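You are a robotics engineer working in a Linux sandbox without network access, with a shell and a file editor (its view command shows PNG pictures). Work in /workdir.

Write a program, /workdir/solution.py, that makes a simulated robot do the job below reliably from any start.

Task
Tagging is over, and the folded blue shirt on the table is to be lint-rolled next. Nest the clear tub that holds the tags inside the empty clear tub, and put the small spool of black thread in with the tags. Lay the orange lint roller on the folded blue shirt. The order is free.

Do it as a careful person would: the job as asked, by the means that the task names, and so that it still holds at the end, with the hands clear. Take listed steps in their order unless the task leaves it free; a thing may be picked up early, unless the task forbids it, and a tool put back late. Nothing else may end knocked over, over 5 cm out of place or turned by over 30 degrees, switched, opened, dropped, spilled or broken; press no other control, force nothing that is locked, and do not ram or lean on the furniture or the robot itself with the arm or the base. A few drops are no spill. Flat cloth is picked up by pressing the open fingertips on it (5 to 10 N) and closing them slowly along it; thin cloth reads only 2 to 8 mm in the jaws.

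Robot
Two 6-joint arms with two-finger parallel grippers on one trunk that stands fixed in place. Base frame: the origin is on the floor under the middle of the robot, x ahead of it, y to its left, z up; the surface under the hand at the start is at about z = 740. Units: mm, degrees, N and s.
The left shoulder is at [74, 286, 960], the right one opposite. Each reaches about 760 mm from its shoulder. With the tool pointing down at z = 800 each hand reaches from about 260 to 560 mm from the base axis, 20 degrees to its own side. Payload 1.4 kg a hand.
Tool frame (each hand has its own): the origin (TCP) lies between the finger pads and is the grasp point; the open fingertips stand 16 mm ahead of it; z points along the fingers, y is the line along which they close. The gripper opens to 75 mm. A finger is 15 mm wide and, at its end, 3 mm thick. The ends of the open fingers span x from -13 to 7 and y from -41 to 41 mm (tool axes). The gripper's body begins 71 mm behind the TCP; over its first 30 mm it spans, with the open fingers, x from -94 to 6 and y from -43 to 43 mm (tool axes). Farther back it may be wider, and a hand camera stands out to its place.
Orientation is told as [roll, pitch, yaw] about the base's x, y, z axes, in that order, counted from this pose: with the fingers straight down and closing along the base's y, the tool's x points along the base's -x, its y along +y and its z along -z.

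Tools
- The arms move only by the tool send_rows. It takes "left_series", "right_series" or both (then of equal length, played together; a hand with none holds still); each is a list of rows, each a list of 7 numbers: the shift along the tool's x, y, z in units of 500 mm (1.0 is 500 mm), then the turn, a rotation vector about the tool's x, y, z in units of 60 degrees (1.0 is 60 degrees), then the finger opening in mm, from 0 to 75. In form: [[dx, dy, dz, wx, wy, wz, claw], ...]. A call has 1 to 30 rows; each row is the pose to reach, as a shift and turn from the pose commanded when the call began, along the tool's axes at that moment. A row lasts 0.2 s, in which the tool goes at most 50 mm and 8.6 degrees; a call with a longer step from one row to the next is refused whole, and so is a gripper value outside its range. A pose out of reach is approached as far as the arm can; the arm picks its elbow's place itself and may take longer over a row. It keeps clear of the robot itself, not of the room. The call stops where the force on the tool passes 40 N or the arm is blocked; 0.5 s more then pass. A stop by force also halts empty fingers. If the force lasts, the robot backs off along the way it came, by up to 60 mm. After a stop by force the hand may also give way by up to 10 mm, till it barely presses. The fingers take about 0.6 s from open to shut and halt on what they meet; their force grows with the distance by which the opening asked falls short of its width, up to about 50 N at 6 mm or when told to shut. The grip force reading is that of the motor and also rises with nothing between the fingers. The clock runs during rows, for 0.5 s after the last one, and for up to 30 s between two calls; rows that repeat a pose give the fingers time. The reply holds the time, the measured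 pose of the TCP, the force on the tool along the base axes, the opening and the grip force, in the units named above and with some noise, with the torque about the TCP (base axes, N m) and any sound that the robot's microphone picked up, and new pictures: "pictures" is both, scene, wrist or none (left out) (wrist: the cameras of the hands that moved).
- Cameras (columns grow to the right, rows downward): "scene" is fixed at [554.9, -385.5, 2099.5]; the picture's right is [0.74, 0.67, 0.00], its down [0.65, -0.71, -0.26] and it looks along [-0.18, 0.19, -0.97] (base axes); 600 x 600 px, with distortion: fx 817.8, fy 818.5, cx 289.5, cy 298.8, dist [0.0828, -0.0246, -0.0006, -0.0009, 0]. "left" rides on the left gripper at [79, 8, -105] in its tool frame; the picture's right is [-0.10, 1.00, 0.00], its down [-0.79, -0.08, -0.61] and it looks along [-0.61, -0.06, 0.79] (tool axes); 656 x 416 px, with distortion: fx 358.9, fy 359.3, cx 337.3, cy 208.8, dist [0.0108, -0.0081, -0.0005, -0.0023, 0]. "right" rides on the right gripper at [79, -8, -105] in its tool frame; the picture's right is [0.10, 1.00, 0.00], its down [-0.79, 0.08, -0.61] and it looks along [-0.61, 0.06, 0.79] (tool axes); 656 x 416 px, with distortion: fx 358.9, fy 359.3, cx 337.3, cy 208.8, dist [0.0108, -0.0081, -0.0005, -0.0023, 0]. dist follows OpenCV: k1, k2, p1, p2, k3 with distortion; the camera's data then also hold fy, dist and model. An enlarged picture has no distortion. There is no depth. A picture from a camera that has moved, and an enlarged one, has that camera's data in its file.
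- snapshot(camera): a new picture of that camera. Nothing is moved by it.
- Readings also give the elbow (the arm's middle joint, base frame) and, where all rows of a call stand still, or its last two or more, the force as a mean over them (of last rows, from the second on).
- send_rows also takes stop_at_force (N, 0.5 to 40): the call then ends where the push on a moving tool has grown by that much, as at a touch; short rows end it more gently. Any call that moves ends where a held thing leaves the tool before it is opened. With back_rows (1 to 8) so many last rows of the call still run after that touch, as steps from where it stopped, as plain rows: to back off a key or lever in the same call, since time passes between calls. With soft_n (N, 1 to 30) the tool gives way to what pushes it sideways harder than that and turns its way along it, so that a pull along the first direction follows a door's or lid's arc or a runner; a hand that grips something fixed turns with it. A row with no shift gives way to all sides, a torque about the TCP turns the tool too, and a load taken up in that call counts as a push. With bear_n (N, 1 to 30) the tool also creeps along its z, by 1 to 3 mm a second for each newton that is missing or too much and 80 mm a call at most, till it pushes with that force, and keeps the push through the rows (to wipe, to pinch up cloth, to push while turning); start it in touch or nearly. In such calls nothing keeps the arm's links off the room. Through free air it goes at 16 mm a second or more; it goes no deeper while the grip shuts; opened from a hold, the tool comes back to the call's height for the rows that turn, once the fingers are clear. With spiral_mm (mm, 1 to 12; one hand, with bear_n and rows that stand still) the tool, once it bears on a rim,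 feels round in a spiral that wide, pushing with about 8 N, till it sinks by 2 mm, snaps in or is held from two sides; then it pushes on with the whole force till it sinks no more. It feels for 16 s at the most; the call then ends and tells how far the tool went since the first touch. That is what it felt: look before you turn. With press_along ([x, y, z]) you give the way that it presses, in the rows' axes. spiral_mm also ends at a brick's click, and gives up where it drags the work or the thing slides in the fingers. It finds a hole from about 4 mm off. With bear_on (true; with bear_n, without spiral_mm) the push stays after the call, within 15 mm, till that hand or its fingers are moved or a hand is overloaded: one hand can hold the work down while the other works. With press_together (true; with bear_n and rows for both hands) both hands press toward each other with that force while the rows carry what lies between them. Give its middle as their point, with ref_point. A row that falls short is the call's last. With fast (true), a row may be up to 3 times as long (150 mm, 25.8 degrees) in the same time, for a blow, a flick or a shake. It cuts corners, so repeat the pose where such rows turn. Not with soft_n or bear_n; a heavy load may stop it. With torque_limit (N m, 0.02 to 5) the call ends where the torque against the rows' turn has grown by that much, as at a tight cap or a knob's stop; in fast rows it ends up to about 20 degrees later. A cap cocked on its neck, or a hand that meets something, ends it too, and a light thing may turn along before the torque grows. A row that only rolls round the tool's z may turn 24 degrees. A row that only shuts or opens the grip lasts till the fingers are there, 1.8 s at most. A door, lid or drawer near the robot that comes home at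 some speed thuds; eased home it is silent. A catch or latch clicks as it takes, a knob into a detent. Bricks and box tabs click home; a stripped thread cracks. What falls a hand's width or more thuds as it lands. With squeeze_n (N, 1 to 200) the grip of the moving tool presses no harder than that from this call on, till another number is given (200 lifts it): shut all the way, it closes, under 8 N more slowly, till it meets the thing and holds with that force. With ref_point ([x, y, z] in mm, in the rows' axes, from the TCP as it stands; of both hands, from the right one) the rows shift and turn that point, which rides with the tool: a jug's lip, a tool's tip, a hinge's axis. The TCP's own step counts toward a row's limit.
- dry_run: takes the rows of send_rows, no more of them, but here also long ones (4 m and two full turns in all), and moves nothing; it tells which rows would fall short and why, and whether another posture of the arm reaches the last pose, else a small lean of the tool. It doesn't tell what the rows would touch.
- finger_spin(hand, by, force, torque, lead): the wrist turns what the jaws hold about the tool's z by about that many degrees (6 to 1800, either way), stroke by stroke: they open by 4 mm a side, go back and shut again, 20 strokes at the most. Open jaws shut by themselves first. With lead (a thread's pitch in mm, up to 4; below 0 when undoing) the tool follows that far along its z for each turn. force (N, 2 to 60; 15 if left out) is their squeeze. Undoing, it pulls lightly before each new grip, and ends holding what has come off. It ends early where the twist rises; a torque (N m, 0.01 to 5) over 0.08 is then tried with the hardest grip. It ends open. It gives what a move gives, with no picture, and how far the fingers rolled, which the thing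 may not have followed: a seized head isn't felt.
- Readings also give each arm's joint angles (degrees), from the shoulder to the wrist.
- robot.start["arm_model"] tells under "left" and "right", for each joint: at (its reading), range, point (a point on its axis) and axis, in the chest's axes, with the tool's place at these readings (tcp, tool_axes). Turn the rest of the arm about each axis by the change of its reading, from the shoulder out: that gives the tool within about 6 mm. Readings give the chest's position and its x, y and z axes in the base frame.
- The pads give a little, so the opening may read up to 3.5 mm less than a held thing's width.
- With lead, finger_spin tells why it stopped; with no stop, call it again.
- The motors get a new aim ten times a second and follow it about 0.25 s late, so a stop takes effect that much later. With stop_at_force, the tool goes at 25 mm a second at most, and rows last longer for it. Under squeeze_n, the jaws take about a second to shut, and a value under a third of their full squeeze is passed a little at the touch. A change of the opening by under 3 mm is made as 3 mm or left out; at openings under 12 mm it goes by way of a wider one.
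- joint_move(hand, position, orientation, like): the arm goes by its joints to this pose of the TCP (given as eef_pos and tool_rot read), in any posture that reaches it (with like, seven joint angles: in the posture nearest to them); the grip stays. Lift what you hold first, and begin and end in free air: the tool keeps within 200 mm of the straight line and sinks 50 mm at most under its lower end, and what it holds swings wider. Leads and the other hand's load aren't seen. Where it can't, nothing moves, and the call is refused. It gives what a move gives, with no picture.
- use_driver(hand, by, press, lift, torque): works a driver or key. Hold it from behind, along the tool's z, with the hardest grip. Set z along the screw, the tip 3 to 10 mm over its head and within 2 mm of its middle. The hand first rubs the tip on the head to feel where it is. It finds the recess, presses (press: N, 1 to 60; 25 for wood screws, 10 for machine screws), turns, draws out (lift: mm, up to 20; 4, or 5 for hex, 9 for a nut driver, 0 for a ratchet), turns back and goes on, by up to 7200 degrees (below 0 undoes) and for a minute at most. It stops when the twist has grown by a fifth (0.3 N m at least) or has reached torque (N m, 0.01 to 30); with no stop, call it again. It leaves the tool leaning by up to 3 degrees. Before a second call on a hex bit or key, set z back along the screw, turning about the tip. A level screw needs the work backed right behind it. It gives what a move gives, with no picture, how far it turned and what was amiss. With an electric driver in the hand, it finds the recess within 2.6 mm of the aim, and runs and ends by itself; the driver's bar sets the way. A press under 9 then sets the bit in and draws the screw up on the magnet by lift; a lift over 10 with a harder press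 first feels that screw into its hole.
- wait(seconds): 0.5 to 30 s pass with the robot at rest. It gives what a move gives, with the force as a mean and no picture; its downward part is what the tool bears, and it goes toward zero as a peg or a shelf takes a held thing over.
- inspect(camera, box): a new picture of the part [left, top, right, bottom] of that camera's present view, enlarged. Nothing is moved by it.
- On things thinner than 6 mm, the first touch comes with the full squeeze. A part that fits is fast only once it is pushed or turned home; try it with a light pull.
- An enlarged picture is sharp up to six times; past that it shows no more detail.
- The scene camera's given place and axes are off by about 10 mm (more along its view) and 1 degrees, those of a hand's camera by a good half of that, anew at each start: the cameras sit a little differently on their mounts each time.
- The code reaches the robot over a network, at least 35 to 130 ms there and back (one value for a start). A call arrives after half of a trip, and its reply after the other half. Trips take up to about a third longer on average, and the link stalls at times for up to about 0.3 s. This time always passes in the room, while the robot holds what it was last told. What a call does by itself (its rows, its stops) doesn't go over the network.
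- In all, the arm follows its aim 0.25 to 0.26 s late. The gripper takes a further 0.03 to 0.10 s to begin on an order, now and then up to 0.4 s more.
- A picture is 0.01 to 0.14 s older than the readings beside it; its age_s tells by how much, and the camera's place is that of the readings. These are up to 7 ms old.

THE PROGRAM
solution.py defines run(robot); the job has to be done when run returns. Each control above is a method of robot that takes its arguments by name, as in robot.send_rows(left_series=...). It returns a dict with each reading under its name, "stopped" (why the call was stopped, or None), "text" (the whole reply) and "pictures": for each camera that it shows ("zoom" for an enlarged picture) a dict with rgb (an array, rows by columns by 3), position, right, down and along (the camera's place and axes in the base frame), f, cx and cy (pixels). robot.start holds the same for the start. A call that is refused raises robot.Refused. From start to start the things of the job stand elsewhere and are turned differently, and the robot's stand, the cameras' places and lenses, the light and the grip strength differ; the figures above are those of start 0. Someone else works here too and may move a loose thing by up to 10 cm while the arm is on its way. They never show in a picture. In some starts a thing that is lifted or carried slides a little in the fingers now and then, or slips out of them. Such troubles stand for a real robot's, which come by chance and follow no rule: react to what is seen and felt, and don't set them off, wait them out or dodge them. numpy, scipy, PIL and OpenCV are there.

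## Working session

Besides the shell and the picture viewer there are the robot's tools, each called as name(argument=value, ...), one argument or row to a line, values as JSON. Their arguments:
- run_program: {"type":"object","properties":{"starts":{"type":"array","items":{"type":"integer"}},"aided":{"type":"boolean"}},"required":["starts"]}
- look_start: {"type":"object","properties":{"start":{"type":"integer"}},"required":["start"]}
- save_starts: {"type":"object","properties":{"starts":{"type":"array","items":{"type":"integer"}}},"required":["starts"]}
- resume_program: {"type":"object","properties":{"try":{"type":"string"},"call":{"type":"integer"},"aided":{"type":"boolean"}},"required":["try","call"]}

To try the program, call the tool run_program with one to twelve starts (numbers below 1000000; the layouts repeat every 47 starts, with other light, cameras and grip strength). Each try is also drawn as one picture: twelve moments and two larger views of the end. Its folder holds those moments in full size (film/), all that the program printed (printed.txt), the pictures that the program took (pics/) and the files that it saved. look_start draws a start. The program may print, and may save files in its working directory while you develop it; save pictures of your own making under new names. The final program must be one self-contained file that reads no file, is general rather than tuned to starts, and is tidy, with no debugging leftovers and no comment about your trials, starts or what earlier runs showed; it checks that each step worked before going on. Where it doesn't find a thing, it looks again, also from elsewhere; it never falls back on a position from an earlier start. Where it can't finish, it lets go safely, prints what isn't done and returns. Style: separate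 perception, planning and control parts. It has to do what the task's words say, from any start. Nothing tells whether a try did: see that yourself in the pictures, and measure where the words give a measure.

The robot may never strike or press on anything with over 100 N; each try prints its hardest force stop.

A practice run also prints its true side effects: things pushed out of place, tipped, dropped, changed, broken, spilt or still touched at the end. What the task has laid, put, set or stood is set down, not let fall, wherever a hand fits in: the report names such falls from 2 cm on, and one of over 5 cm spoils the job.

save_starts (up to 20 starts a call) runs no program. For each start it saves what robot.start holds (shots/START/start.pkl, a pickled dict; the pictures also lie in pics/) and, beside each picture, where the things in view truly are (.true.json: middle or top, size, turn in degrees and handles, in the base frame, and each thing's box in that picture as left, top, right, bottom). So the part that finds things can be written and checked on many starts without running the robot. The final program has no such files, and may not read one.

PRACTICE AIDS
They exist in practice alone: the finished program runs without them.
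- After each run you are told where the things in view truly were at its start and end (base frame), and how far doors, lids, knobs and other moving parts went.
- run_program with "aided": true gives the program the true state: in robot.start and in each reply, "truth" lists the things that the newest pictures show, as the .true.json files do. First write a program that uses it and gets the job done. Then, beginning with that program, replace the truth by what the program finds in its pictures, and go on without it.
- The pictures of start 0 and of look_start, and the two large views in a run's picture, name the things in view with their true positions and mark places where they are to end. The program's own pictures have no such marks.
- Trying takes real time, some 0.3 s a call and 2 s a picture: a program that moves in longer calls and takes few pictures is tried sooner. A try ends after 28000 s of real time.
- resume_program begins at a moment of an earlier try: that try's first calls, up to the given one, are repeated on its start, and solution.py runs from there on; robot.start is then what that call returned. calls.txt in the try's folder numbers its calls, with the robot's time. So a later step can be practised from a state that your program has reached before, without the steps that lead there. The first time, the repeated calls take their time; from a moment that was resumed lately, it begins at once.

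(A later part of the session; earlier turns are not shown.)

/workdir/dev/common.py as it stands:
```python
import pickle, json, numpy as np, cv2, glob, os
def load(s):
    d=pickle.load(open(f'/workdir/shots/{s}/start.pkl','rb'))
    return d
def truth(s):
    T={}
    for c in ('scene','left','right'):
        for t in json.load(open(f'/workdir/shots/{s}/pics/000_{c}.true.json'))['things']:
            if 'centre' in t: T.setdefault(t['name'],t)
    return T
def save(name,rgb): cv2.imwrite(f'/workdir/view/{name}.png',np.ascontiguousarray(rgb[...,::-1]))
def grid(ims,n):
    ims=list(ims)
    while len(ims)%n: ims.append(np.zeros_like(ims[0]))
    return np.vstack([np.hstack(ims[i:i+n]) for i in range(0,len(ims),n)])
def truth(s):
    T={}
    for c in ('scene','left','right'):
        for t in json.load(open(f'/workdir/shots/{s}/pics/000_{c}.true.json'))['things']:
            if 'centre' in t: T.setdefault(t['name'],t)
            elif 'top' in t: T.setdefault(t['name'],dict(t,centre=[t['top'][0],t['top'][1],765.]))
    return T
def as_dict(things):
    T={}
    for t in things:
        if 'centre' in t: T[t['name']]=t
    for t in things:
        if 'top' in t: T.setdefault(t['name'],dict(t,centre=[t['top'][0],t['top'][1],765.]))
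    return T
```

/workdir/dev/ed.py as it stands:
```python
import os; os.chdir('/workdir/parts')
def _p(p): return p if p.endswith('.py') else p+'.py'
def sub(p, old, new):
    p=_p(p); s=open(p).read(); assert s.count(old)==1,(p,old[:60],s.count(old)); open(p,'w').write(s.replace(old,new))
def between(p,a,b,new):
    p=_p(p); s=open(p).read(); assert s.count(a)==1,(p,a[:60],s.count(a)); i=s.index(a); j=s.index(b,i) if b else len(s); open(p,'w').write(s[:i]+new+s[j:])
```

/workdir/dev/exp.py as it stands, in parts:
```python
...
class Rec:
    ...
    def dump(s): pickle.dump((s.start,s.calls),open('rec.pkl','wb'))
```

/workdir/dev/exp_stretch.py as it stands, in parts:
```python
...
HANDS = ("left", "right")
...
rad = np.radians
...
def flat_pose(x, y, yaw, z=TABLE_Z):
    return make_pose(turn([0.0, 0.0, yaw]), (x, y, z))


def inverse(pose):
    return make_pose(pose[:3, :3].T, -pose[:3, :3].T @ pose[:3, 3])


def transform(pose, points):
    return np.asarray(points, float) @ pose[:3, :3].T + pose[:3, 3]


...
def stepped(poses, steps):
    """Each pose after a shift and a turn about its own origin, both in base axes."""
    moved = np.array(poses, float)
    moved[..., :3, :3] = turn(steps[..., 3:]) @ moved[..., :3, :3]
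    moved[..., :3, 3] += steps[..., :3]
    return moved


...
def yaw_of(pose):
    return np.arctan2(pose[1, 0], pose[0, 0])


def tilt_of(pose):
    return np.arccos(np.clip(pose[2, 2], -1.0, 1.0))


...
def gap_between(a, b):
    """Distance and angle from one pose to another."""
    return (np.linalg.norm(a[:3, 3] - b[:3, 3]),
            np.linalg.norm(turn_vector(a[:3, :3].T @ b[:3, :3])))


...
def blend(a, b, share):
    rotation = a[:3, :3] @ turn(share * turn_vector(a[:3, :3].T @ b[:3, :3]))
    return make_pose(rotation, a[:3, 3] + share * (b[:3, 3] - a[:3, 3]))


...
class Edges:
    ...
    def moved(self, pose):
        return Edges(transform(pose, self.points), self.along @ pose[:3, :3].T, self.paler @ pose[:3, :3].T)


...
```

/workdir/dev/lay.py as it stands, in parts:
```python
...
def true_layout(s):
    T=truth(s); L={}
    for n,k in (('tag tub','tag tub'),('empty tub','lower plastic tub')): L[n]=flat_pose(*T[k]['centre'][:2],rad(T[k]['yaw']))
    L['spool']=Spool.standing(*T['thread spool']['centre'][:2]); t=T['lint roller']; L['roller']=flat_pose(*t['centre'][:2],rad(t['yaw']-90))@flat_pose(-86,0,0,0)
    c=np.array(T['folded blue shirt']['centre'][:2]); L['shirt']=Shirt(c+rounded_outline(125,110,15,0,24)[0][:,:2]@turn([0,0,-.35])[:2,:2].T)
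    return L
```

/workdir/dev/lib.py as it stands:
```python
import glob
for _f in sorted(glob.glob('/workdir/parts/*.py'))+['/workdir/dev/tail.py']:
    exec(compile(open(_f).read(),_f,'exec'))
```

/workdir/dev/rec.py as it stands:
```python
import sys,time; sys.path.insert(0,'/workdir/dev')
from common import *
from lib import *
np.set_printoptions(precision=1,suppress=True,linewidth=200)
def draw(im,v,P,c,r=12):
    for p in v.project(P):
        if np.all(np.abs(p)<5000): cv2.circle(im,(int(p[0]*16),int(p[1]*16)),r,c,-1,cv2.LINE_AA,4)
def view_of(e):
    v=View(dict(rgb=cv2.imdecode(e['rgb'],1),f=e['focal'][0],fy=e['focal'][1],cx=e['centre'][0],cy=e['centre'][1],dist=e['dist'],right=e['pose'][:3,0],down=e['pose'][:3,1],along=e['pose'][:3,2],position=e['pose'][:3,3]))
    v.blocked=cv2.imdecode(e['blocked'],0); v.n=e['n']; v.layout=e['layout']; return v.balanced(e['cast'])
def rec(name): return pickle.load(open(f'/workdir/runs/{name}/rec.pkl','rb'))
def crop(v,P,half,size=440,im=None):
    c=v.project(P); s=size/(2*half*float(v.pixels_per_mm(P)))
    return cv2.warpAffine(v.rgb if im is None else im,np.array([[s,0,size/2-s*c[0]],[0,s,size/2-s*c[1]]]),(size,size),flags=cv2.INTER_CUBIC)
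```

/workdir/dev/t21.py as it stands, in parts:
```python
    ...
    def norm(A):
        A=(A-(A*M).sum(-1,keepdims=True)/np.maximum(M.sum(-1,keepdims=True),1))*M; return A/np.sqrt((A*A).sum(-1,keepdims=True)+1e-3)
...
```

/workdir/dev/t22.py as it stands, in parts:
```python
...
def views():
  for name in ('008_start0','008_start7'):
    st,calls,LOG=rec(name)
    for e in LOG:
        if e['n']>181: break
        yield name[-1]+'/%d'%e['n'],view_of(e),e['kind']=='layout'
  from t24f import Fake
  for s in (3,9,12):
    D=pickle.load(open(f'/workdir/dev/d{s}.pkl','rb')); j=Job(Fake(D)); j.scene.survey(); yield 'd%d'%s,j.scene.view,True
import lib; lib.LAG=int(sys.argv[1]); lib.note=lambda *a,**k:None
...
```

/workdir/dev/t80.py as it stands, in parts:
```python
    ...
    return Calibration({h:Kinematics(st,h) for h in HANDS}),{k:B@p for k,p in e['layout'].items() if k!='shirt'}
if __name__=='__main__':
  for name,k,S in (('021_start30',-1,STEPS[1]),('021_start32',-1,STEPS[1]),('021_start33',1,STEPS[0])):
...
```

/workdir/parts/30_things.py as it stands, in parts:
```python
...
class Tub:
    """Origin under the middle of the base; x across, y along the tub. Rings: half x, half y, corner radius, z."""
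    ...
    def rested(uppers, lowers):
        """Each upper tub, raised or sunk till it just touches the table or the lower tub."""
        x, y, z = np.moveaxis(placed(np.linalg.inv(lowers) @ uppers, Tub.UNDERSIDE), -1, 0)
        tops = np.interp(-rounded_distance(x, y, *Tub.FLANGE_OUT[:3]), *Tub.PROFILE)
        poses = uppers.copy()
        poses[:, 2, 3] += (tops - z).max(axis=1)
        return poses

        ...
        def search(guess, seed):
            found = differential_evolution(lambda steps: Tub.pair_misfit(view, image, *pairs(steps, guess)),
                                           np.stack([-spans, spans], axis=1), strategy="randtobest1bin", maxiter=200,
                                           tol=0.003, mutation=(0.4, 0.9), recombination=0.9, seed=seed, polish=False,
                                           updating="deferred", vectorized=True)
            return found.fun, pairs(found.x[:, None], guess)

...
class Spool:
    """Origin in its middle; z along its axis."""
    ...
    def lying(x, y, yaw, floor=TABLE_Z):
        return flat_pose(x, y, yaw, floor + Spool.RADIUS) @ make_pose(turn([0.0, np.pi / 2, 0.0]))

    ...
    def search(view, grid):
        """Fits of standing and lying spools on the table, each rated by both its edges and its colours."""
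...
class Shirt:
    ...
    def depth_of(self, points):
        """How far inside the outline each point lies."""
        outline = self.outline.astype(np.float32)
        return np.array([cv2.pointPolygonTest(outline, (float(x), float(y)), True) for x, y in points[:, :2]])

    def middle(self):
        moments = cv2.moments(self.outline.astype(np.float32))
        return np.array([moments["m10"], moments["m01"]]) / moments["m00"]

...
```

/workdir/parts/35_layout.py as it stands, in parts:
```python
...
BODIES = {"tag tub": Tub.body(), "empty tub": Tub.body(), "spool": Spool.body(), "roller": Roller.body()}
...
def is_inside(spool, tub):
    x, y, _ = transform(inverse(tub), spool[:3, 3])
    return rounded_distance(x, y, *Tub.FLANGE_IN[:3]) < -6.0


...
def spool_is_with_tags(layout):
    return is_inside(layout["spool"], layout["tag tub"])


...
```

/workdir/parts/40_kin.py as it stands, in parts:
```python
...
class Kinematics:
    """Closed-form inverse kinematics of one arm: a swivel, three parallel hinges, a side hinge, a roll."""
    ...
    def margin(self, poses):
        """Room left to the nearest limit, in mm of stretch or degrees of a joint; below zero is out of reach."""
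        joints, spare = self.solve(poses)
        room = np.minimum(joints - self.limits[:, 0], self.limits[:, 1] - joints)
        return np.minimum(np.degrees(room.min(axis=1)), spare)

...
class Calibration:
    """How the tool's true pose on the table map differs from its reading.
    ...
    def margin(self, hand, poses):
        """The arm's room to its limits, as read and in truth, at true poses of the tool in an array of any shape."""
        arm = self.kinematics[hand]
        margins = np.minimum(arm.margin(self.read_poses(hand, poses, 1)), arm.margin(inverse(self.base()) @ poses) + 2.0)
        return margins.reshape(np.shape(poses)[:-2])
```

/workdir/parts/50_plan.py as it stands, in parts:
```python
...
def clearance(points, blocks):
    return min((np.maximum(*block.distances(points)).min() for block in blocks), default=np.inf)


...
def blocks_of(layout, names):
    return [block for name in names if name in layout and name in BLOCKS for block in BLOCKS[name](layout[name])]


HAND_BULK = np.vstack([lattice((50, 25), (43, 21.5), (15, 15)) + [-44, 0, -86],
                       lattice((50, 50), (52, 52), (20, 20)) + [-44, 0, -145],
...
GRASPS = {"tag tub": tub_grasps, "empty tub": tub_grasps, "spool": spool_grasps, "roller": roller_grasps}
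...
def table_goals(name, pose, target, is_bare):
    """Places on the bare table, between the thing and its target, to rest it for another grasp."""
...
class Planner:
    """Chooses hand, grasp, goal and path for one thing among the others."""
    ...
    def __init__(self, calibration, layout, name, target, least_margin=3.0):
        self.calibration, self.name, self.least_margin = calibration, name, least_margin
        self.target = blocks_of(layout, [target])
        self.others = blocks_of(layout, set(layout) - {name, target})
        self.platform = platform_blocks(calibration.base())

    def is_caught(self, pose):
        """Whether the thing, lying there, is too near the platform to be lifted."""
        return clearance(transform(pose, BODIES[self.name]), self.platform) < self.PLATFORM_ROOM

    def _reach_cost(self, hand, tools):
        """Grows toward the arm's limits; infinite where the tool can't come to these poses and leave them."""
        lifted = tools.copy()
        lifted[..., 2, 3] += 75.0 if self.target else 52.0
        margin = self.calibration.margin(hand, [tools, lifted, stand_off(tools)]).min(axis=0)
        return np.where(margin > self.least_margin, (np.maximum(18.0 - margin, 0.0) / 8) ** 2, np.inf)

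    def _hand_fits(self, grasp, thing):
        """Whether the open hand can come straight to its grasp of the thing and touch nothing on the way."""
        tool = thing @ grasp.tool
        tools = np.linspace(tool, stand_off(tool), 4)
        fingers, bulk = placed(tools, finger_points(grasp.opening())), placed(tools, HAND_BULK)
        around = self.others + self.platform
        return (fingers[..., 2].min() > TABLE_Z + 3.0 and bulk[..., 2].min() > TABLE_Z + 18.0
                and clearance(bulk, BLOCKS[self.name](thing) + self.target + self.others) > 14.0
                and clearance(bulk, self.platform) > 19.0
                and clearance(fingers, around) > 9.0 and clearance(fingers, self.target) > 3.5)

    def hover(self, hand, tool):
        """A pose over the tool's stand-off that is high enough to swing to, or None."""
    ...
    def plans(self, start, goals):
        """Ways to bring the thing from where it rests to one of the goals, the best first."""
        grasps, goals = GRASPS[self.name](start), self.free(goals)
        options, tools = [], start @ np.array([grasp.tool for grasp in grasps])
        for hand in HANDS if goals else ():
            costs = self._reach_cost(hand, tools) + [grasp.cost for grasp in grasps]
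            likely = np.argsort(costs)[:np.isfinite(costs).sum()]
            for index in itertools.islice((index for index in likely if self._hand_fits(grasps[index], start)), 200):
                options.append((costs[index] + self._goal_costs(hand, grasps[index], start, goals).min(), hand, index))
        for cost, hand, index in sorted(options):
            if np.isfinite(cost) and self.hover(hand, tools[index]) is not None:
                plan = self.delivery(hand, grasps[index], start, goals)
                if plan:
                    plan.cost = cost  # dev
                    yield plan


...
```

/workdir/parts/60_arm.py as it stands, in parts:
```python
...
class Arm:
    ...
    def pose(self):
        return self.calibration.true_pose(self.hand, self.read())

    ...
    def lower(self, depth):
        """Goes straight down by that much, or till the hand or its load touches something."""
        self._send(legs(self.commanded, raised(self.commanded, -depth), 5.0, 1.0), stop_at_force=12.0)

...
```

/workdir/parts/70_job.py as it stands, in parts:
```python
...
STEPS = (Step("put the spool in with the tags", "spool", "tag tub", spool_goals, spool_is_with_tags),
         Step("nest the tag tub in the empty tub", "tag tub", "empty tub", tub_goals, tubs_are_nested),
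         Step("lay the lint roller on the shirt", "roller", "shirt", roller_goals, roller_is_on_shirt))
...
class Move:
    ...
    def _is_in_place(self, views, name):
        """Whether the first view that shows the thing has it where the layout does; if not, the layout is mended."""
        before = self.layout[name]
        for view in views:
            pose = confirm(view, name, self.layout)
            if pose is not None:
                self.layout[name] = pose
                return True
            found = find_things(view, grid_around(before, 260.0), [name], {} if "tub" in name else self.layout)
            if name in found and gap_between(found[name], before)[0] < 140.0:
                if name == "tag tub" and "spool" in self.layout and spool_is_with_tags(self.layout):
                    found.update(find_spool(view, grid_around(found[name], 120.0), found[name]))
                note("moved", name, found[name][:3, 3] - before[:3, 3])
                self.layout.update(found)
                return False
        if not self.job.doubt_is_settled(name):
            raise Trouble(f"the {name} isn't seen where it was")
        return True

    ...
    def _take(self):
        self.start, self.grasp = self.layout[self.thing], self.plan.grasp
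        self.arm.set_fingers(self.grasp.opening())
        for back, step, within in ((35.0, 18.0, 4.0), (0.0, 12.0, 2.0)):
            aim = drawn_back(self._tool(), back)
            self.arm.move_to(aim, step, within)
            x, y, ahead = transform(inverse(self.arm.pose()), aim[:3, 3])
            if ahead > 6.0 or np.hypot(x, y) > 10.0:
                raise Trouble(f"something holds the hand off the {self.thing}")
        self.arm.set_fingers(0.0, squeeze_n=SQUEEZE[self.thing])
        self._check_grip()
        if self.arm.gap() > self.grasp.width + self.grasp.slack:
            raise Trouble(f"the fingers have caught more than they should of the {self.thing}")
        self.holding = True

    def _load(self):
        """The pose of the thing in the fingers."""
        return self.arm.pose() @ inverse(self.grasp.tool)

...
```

```bash
cd /workdir; for s in 29 30 32; do grep -E "^@[0-9]+ gap" runs/021_start$s/log.txt | awk '{printf "%s:%s ", $1, $3}'; echo; done; cd dev; python3 - <<'EOF'
from rec import *
st,calls,LOG=rec('021_start29')
for i in range(51,57):
    n,k,r=calls[i]; print(i+1,n,{a:(len(b) if 'series' in a else b) for a,b in k.items()},r.get('right_eef_pos'),r.get('right_finger_gap'),r.get('right_grip_force'),r.get('time'))
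print(calls[54][2]['text'][:900])
ims=[]
for nm,ns in (('021_start29',(51,)),('021_start29',range(77,86)),('021_start30',range(52,62))):
    for e in rec(nm)[2]:
        if e['kind']=='look' and e['n'] in ns: ims.append(cv2.resize(view_of(e).rgb,(525,333)))
save('a',grid(ims[:3],3))
EOF
cat ../parts/28_hand.py | head -40
```

```text
@24:25.2 @25:25.2 @55:16.2 @80:26.5 @81:26.5 @84:26.5 @89:26.5 @121:5.2 @122:5.2 @158:5.2 @159:5.2 @162:5.2 @167:5.2 @202:25.2 @203:25.2 @234:25.0 @235:25.0 @238:25.6 
@24:24.8 @25:24.8 @57:26.8 @58:26.8 @61:26.8 @66:26.8 @97:5.2 @98:5.2 @146:25.0 @147:25.0 @177:25.0 @178:25.7 @181:25.7 
@23:24.6 @24:24.6 @54:26.9 @55:26.9 @58:26.9 @63:26.9 @96:5.1 @97:5.1 @147:24.3 @148:24.3 @178:25.0 @179:25.0 @182:25.0 
52 send_rows {'right_series': 1} [341.5, -131.8, 808.6] 54.0 0.0 77.6
53 send_rows {'right_series': 3} [352.3, -128.7, 785.9] 51.0 0.0 78.8
54 send_rows {'right_series': 4} [366.9, -126.1, 753.9] 51.0 0.0 80.3
55 send_rows {'right_series': 1, 'squeeze_n': 20.0} [368.3, -124.2, 753.9] 16.2 16.0 83.5
56 send_rows {'right_series': 1} [368.6, -124.7, 753.7] 52.3 0.1 84.5
57 send_rows {'right_series': 5} [344.7, -128.9, 807.9] 52.3 0.1 86.2
time: 83.5
left_eef_pos: [160.1, 571.7, 988.3]
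left_tool_rot: [0.2, -0.2, 70.2]
left_ft_force: [0.4, 0.5, 0.5]
left_mean force: [0.6, 1.08, 0.11]
left_ft_torque: [0.04, 0.02, 0.06]
left_finger_gap: 75.0
left_grip_force: 0.1
left_joint angles: [-69.7, 13.3, 0.0, 87.7, 78.8, 90.2, 0.5]
left_elbow: [87.9, 375.9, 1217.0]
right_eef_pos: [368.3, -124.2, 753.9]
right_tool_rot: [-1.9, -21.8, 7.8]
right_ft_force: [-4.1, -1.4, 2.1]
right_mean force: [-2.62, -1.37, 1.79]
right_ft_torque: [-0.03, 0.04, 0.02]
right_finger_gap: 16.2
right_grip_force: 16.0
right_joint angles: [31.9, 30.0, 0.0, 124.1, 6.5, 100.4, 22.6]
right_elbow: [189.2, -219.8, 1189.1]
right joints allow a turn about the tool's z of: [90.0, -150.0]
chest position: [0.1, 0.1, 960.0]
chest axes: [[1.0, 0.0, 0.0], [0.0, 1.0, 0.0], [0.0, 0.0, 1.0]]

# ======================================================================================
# Perception: the hand in its own camera
# ======================================================================================

# A finger, in tool axes: its back as (thickness, z) at x = 7, and the far edge of its pad as (x, z).
FINGER_BACK = np.array([[1.8, 15.0], [2.8, 10.0], [4.2, 3.0], [5.6, -5.0], [8.0, -13.0], [12.0, -23.0],
                        [16.5, -35.0], [20.5, -45.0], [22.7, -51.0], [23.0, -57.0]])
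FINGER_PAD = np.array([[5.0, 17.0], [-5.0, 16.7], [-8.5, 15.3], [-18.0, 3.5], [-25.5, -9.0], [-32.0, -20.0],
                       [-37.0, -31.0]])
WIDE_OPEN = 75.0


def finger_lines(gap, side):
    back = np.stack([np.full(len(FINGER_BACK), 7.0), side * (gap / 2 + FINGER_BACK[:, 0]), FINGER_BACK[:, 1]], axis=1)
    pad = np.stack([FINGER_PAD[:, 0], np.full(len(FINGER_PAD), side * gap / 2), FINGER_PAD[:, 1]], axis=1)
    return back, pad


def line_edges(corners, paler, spacing):
    parts = []
    for start, end in zip(corners[:-1], corners[1:]):
        count = max(1, int(round(np.linalg.norm(end - start) / spacing)))
        points = start + (np.arange(count)[:, None] + 0.5) / count * (end - start)
        parts.append(Edges(points, np.tile(unit(end - start), (count, 1)), np.tile(paler, (count, 1))))
    return Edges.join(parts)


def open_finger_edges():
    parts = []
    for side in (-1, 1):
        back, pad = finger_lines(WIDE_OPEN, side)
        parts += [line_edges(back[:-1], [0.0, side, 0.0], 1.5), line_edges(pad[:-1], [0.0, -side, 0.0], 1.5)]
    return Edges.join(parts)


def find_open_fingers(view, told_tool):
    """Where the tool truly is, for the view's pose, as its open fingers show."""
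    edges, image = open_finger_edges(), view.redness()
    along = view.pose[:3, :3]
```

View /workdir/view/a.png

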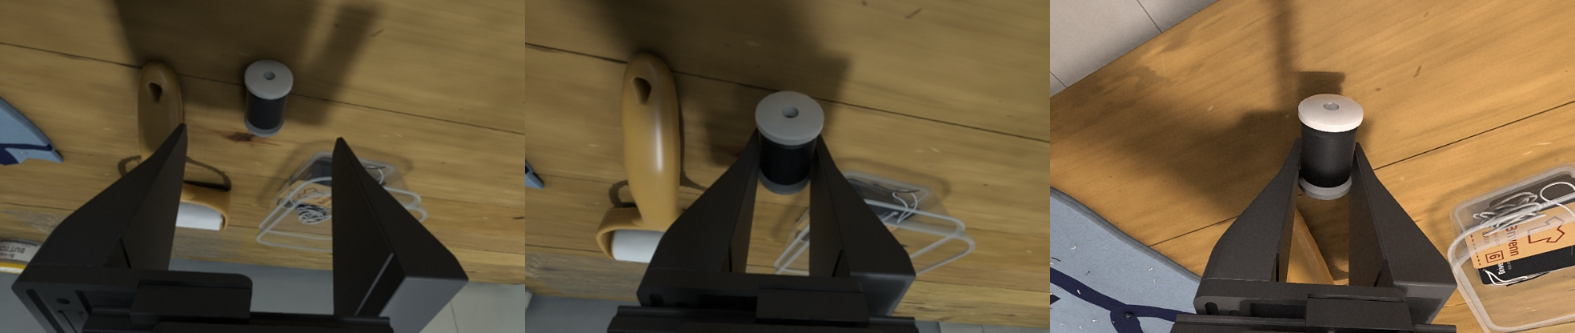

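```bash
cd /workdir/dev; python3 - <<'EOF'
import sys; sys.path.insert(0,'/workdir/dev')
from ed import *
sub('50_plan','''        self.target = blocks_of(layout, [target])
        self.others = blocks_of(layout, set(layout) - {name, target})
''','''        cargo = cargo_of(layout, name)
        self.cargo, self.target = blocks_of(layout, cargo), blocks_of(layout, [target])
        self.others = blocks_of(layout, set(layout) - {name, target} - cargo)
''')
sub('50_plan','''HAND_BULK = np.vstack(''','''def cargo_of(layout, name):
    """The things that go along when this one is moved."""
    return {"spool"} if name == "tag tub" and "spool" in layout and spool_is_with_tags(layout) else set()


HAND_BULK = np.vstack(''')
sub('50_plan','''    def _hand_fits(self, grasp, thing):
        """Whether''','''    def _hand_fits(self, grasp, thing, cargo=()):
        """Whether''')
sub('50_plan','''clearance(fingers, self.target) > 3.5)''','''clearance(fingers, [*self.target, *cargo]) > 3.5)''')
sub('50_plan','''            for index in itertools.islice((index for index in likely if self._hand_fits(grasps[index], start)), 200):''','''            fitting = (index for index in likely if self._hand_fits(grasps[index], start, self.cargo))
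            for index in itertools.islice(fitting, 200):''')
sub('70_job','''if name == "tag tub" and "spool" in self.layout and spool_is_with_tags(self.layout):''','''if cargo_of(self.layout, name):''')
sub('70_job','''        self.holding = True

''','''        self.holding = True
        for name in cargo_of(self.layout, self.thing):
            del self.layout[name]

''')
EOF
python3 t80.py
```

```text
021_start30 2 {('left', 'ok'): 87, ('left', 'reach'): 135, ('left', 'fits'): 5, ('left', 'path'): 9, ('right', 'reach'): 197, ('right', 'ok'): 13, ('right', 'path'): 21, ('right', 'goal reach'): 5}
021_start32 2 {('left', 'ok'): 42, ('left', 'goal reach'): 5, ('left', 'reach'): 185, ('left', 'fits'): 4, ('right', 'reach'): 236}
021_start33 360 {('left', 'reach'): 252, ('left', 'fits'): 12, ('right', 'fits'): 152, ('right', 'reach'): 112}
```

```bash
cd /workdir/dev; cat lay.py; cat > t81.py <<'EOF'
# Monte Carlo: does a plan exist after a thing was moved or dropped?
from lay import *
from scipy.optimize import minimize
from multiprocessing import Pool
def rest(pose,lower):
    """sinks a tub by small turns and shifts to a local minimum of its middle's height"""
    mid=flat_pose(0,0,0,12.); p=Tub.rested(pose[None],lower[None])[0]; r=np.random.default_rng(0)
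    for it in range(60):
        P=stepped(np.tile(p@mid,(60,1,1)),r.normal(size=(60,6))*[1,1,0,.03,.03,.004])@inverse(mid); P=Tub.rested(P,np.tile(lower,(60,1,1)))
        z=(P@mid)[:,2,3]+0.35*np.linalg.norm((P@mid-p@mid)[:,:2,3],axis=1); k=np.argmin(z)
        if z[k]<(p@mid)[2,3] and tilt_of(P[k])<rad(35): p=P[k]
    return p
def verdict(C,L,S):
    start=L[S.thing]
    for n in (S.thing,S.target):
        if n in BODIES and Planner(C,L,n,None).is_caught(L[n]): return 'slide'
    P=Planner(C,L,S.thing,S.target); goals=S.goals(L)
    if next(P.plans(start,goals),None): return 'ok'
    t=L[S.target]; t=t.middle() if S.target=='shirt' else t[:2,3]
    bare=lambda x:(L['shirt'].depth_of(x)<-14)&(x[:,0]>200)&(x[:,0]<750)
    first=False
    for plan in itertools.islice(Planner(C,L,S.thing,None).plans(start,table_goals(S.thing,start,t,bare)),30):
        first=True
        if next(P.plans(plan.goal,goals),None): return 'relay'
    return 'NO2' if first else 'NOPICK'
def one(s):
    st=load(s); C=Calibration({h:Kinematics(st,h) for h in HANDS}); L0=true_layout(s); r=np.random.default_rng(s+int(sys.argv[1])); out=[]
    def free(L,n): return clearance(transform(L[n],BODIES[n]),blocks_of(L,set(L)-{n}-cargo_of(L,n)))>0
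    def moved(n,far,yaw):
        while True:
            a,d=r.uniform(0,6.28),r.uniform(.5,1)*far; L=dict(L0); L[n]=stepped(L0[n],np.array([d*np.cos(a),d*np.sin(a),0,0,0,r.uniform(-yaw,yaw)]))
            if free(L,n) and not Planner(C,L,n,None).is_caught(L[n]): return L
    for kind in sys.argv[2:]:
        if kind in ('spool','roller','tag'): n=kind.replace('tag','tag tub'); L=moved(n,100,.3); S=[x for x in STEPS if x.thing==n][0]
        elif kind=='lying':
            S=STEPS[0]
            while True:
                L=dict(L0); p=blend(L0['spool'],L0['tag tub'],r.uniform(0,.8))[:2,3]+r.normal(size=2)*25; L['spool']=Spool.lying(*p,r.uniform(0,3.14))
                if free(L,'spool') and not is_inside(L['spool'],L['tag tub']): break
        else:
            S=STEPS[1]; L=dict(L0); e=L0['empty tub']; e=min((e,e@flat_pose(0,0,np.pi,0)),key=lambda g:gap_between(g,L0['tag tub'])[1])
            L['tag tub']=rest(blend(e,L0['tag tub'],r.uniform(15,150)/gap_between(e,L0['tag tub'])[0]),e); L['spool']=L['tag tub']@Spool.lying(r.uniform(-25,25),r.uniform(-50,50),r.uniform(0,3),8.)
        v=verdict(C,L,S); out.append((kind,v,s,L))
    return out
if __name__=='__main__':
    R=sum(Pool(2).map(one,range(40),1),[]); import collections
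    print(sorted(collections.Counter((k,v) for k,v,_,_ in R).items())); pickle.dump([x for x in R if x[1][0]=='N'],open('noplan.pkl','wb'))
    for k,v,s,L in R:
        n={'lying':'spool','tag':'tag tub','heap':'tag tub'}.get(k,k)
        if v[0]=='N': print(k,v,s,L[n][:3,3].round(),'yaw %.0f tilt %.0f'%(np.degrees(yaw_of(L[n])),np.degrees(tilt_of(L[n]))),'room %.0f'%clearance(transform(L[n],BODIES[n]),blocks_of(L,set(L)-{n}-cargo_of(L,n))))
EOF
time timeout 570 python3 t81.py 0 spool roller tag lying heap heap
```

```text
from rec import *
def true_layout(s):
    T=truth(s); L={}
    for n,k in (('tag tub','tag tub'),('empty tub','lower plastic tub')): L[n]=flat_pose(*T[k]['centre'][:2],rad(T[k]['yaw']))
    L['spool']=Spool.standing(*T['thread spool']['centre'][:2]); t=T['lint roller']; L['roller']=flat_pose(*t['centre'][:2],rad(t['yaw']-90))@flat_pose(-86,0,0,0)
    c=np.array(T['folded blue shirt']['centre'][:2]); L['shirt']=Shirt(c+rounded_outline(125,110,15,0,24)[0][:,:2]@turn([0,0,-.35])[:2,:2].T)
    return L
[(('heap', 'ok'), 78), (('heap', 'slide'), 2), (('lying', 'NOPICK'), 3), (('lying', 'ok'), 37), (('roller', 'NOPICK'), 4), (('roller', 'ok'), 34), (('roller', 'relay'), 2), (('spool', 'NOPICK'), 2), (('spool', 'ok'), 38), (('tag', 'ok'), 39), (('tag', 'slide'), 1)]
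roller NOPICK 7 [ 682. -136.  740.] yaw 72 tilt 0 room 99
lying NOPICK 9 [ 389. -170.  754.] yaw 133 tilt 90 room 1
roller NOPICK 10 [657.  33. 740.] yaw 12 tilt 0 room 82
roller NOPICK 18 [ 744. -119.  740.] yaw 81 tilt 0 room 157
lying NOPICK 19 [ 317. -212.  754.] yaw 66 tilt 90 room 10
lying NOPICK 30 [ 443. -187.  754.] yaw 17 tilt 90 room 16
spool NOPICK 32 [ 486. -321.  761.] yaw -4 tilt 0 room 2
spool NOPICK 34 [ 424. -151.  761.] yaw -9 tilt 0 room 0
roller NOPICK 38 [ 657. -249.  740.] yaw 5 tilt 0 room 73
real	1m3.495s
user	2m3.393s
sys	0m0.277s
```

```bash
cd /workdir/dev; cat > t82.py <<'EOF'
from lay import *
import collections
for k,v,s,L in pickle.load(open('noplan.pkl','rb')):
    n={'lying':'spool','tag':'tag tub','heap':'tag tub'}.get(k,k); S=[x for x in STEPS if x.thing==n][0]
    st=load(s); C=Calibration({h:Kinematics(st,h) for h in HANDS}); P=Planner(C,L,n,S.target); start=L[n]; grasps=GRASPS[n](start); c=collections.Counter(); T=start@np.array([g.tool for g in grasps])
    for h in HANDS:
        for g,cost in zip(grasps,P._reach_cost(h,T)):
            if np.isfinite(cost): c[h,'fits' if not P._hand_fits(g,start) else 'hover' if P.hover(h,start@g.tool) is None else 'later']+=1
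    print(k,s,dict(c),[round(float(C.margin(h,T).max())) for h in HANDS],{m:round(float(clearance(transform(start,BODIES[n]),blocks_of(L,[m])))) for m in BODIES if m!=n})
EOF
python3 t82.py; sed -n '/^class Roller/,/^class Shirt/p' ../parts/30_things.py | head -30; for r in ../runs/01[2-9]* ../runs/02*; do [ -f $r/log.txt ] && grep -h " layout " $r/log.txt | python3 -c "
import sys,re,numpy as np
P=[]
for l in sys.stdin:
    m=re.search(r'roller: \[(\S+) (\S+)',l)
    if m and not l.strip().endswith('True)'): P.append([float(m[1]),float(m[2])])
P=np.array(P)
if len(P) and np.abs(P-P[0]).max()>15 and '021' not in '$r': print('$r',P[0],P[-1]-P[0])
"; done; grep -h " moved " ../runs/0*/log.txt
```

```text
roller 7 {('right', 'fits'): 11} [3, 55] {'tag tub': 99, 'empty tub': 188, 'spool': 369}
lying 9 {('left', 'fits'): 3, ('right', 'fits'): 26} [63, 61] {'tag tub': 1, 'empty tub': 253, 'roller': 37}
roller 10 {('left', 'fits'): 1} [16, -55] {'tag tub': 181, 'empty tub': 82, 'spool': 340}
roller 18 {} [-25, -3] {'tag tub': 157, 'empty tub': 359, 'spool': 392}
lying 19 {('left', 'fits'): 4, ('right', 'fits'): 26} [58, 54] {'tag tub': 10, 'empty tub': 173, 'roller': 227}
lying 30 {('left', 'fits'): 1, ('right', 'fits'): 29} [36, 68] {'tag tub': 29, 'empty tub': 243, 'roller': 16}
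spool 32 {('right', 'fits'): 134} [-45, 69] {'tag tub': 104, 'empty tub': 313, 'roller': 2}
spool 34 {('left', 'fits'): 19, ('right', 'fits'): 142} [62, 67] {'tag tub': 0, 'empty tub': 188, 'roller': 79}
roller 38 {} [-123, -10] {'tag tub': 73, 'empty tub': 229, 'spool': 294}
class Roller:
    """As it lies: origin on the table under the middle of the roll; x toward the handle."""

    RADIUS, HALF_ROLL, NECK, MIDDLE = 23.5, 51.5, 81.0, 85.0
    ARCH = np.array([[0, 23.5], [71, 35.0], [84, 37.0], [100, 36.0], [120, 32.0], [140, 25.0], [160, 16.5], [185, 7.0]])
    HANDLE = np.array([[84, 14.5], [90, 12.4], [98, 11.9], [118, 13.2], [146, 14.8], [172, 13.0], [186, 9.5], [192, 4]])
    FORK = np.array([[0, 56.5], [21, 56.5], [34, 55.5], [42, 53.5], [49, 50.5], [55, 46], [60, 40], [68, 25], [71, 8]])
    FEET = np.array([[0.0, -HALF_ROLL, 0.0], [0.0, HALF_ROLL, 0.0], [185.0, 0.0, 0.0]])
    ROLL = make_pose(turn([np.pi / 2, 0.0, 0.0]), (0.0, 0.0, RADIUS))

    @staticmethod
    def on_axis(x, y):
        return np.stack(np.broadcast_arrays(x, y, np.interp(x, *Roller.ARCH.T)), axis=-1)

    @staticmethod
    def roll_edges(view, pose):
        eye = eye_in(pose @ Roller.ROLL, view)
        edges = cylinder_edges(Roller.RADIUS, -Roller.HALF_ROLL, Roller.HALF_ROLL, eye, 2.0, rims="facing")
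        return edges.moved(Roller.ROLL)

    @staticmethod
    def outline_evidence(view, pose, line, lift, unseen):
        """How clearly the colour changes along a line (x, y) of the frame and its mirror image."""
        edges = Edges.join([line_edges(Roller.on_axis(line[:, 0], side * line[:, 1]) + lift * UP, [1.0, side, 0.0], 2.0)
                            for side in (-1, 1)])
        scale = float(view.pixels_per_mm(pose[:3, 3]))
        pixels, normals = project_edges(view, edges, pose)
        cuts = pixels[:, None] + normals[:, None] * scale * np.arange(-4, 4.1)[:, None]
        colours, visible = sample(blur(view.log_rgb, 0.5 * scale), cuts), view.sees(pixels)
        step = np.linalg.norm(colours[:, 2:] - colours[:, :-2], axis=-1).max(axis=1)
../runs/012_start16 [ 682.3 -118.4] [  6.4 -86.6]
../runs/012_start5 [ 554.4 -237.9] [ -54.9 -267.2]
../runs/012_start9 [ 604.4 -239.1] [ -49.1 -274.3]
../runs/013_start6 [ 520.1 -328.4] [-5.5 56.4]
../runs/014_start20 [ 610.9 -217.3] [ -45.8 -228.3]
../runs/015_start17 [ 627.9 -318.4] [110.4  -9. ]
../runs/020_start6 [ 520.1 -328.4] [24.1  2.3]
@16 moved spool [61.1 18.9 0.0]
@20 moved spool [31.3 9.8 0.0]
@16 moved spool [65.9 26.4 0.0]
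@16 moved spool [21.5 -77.0 0.0]
@62 moved empty tub [-4.0 22.0 0.0]
@79 moved empty tub [12.5 -25.0 0.0]
@103 moved roller [82.0 5.6 0.0]
```

```bash
cd /workdir; cat build.sh; wc -l parts/*.py; ls runs | tail -5
```

```text
#!/bin/sh
# dev build: parts + recorder; "final" strips the note() lines
cd /workdir
if [ "$1" = final ]; then cat parts/*.py | grep -vE '^\s*(if [^:]*: )?note\(|# dev$' > solution.py; else cat parts/*.py dev/tail.py > solution.py; fi
python3 -m py_compile solution.py && wc -l solution.py
   134 parts/00_head.py
   150 parts/10_camera.py
   175 parts/20_map.py
   142 parts/25_fit.py
    73 parts/28_hand.py
   501 parts/30_things.py
   192 parts/35_layout.py
   193 parts/40_kin.py
   351 parts/50_plan.py
   154 parts/60_arm.py
   487 parts/70_job.py
  2552 total
020_start6
021_start29
021_start30
021_start32
021_start33
```

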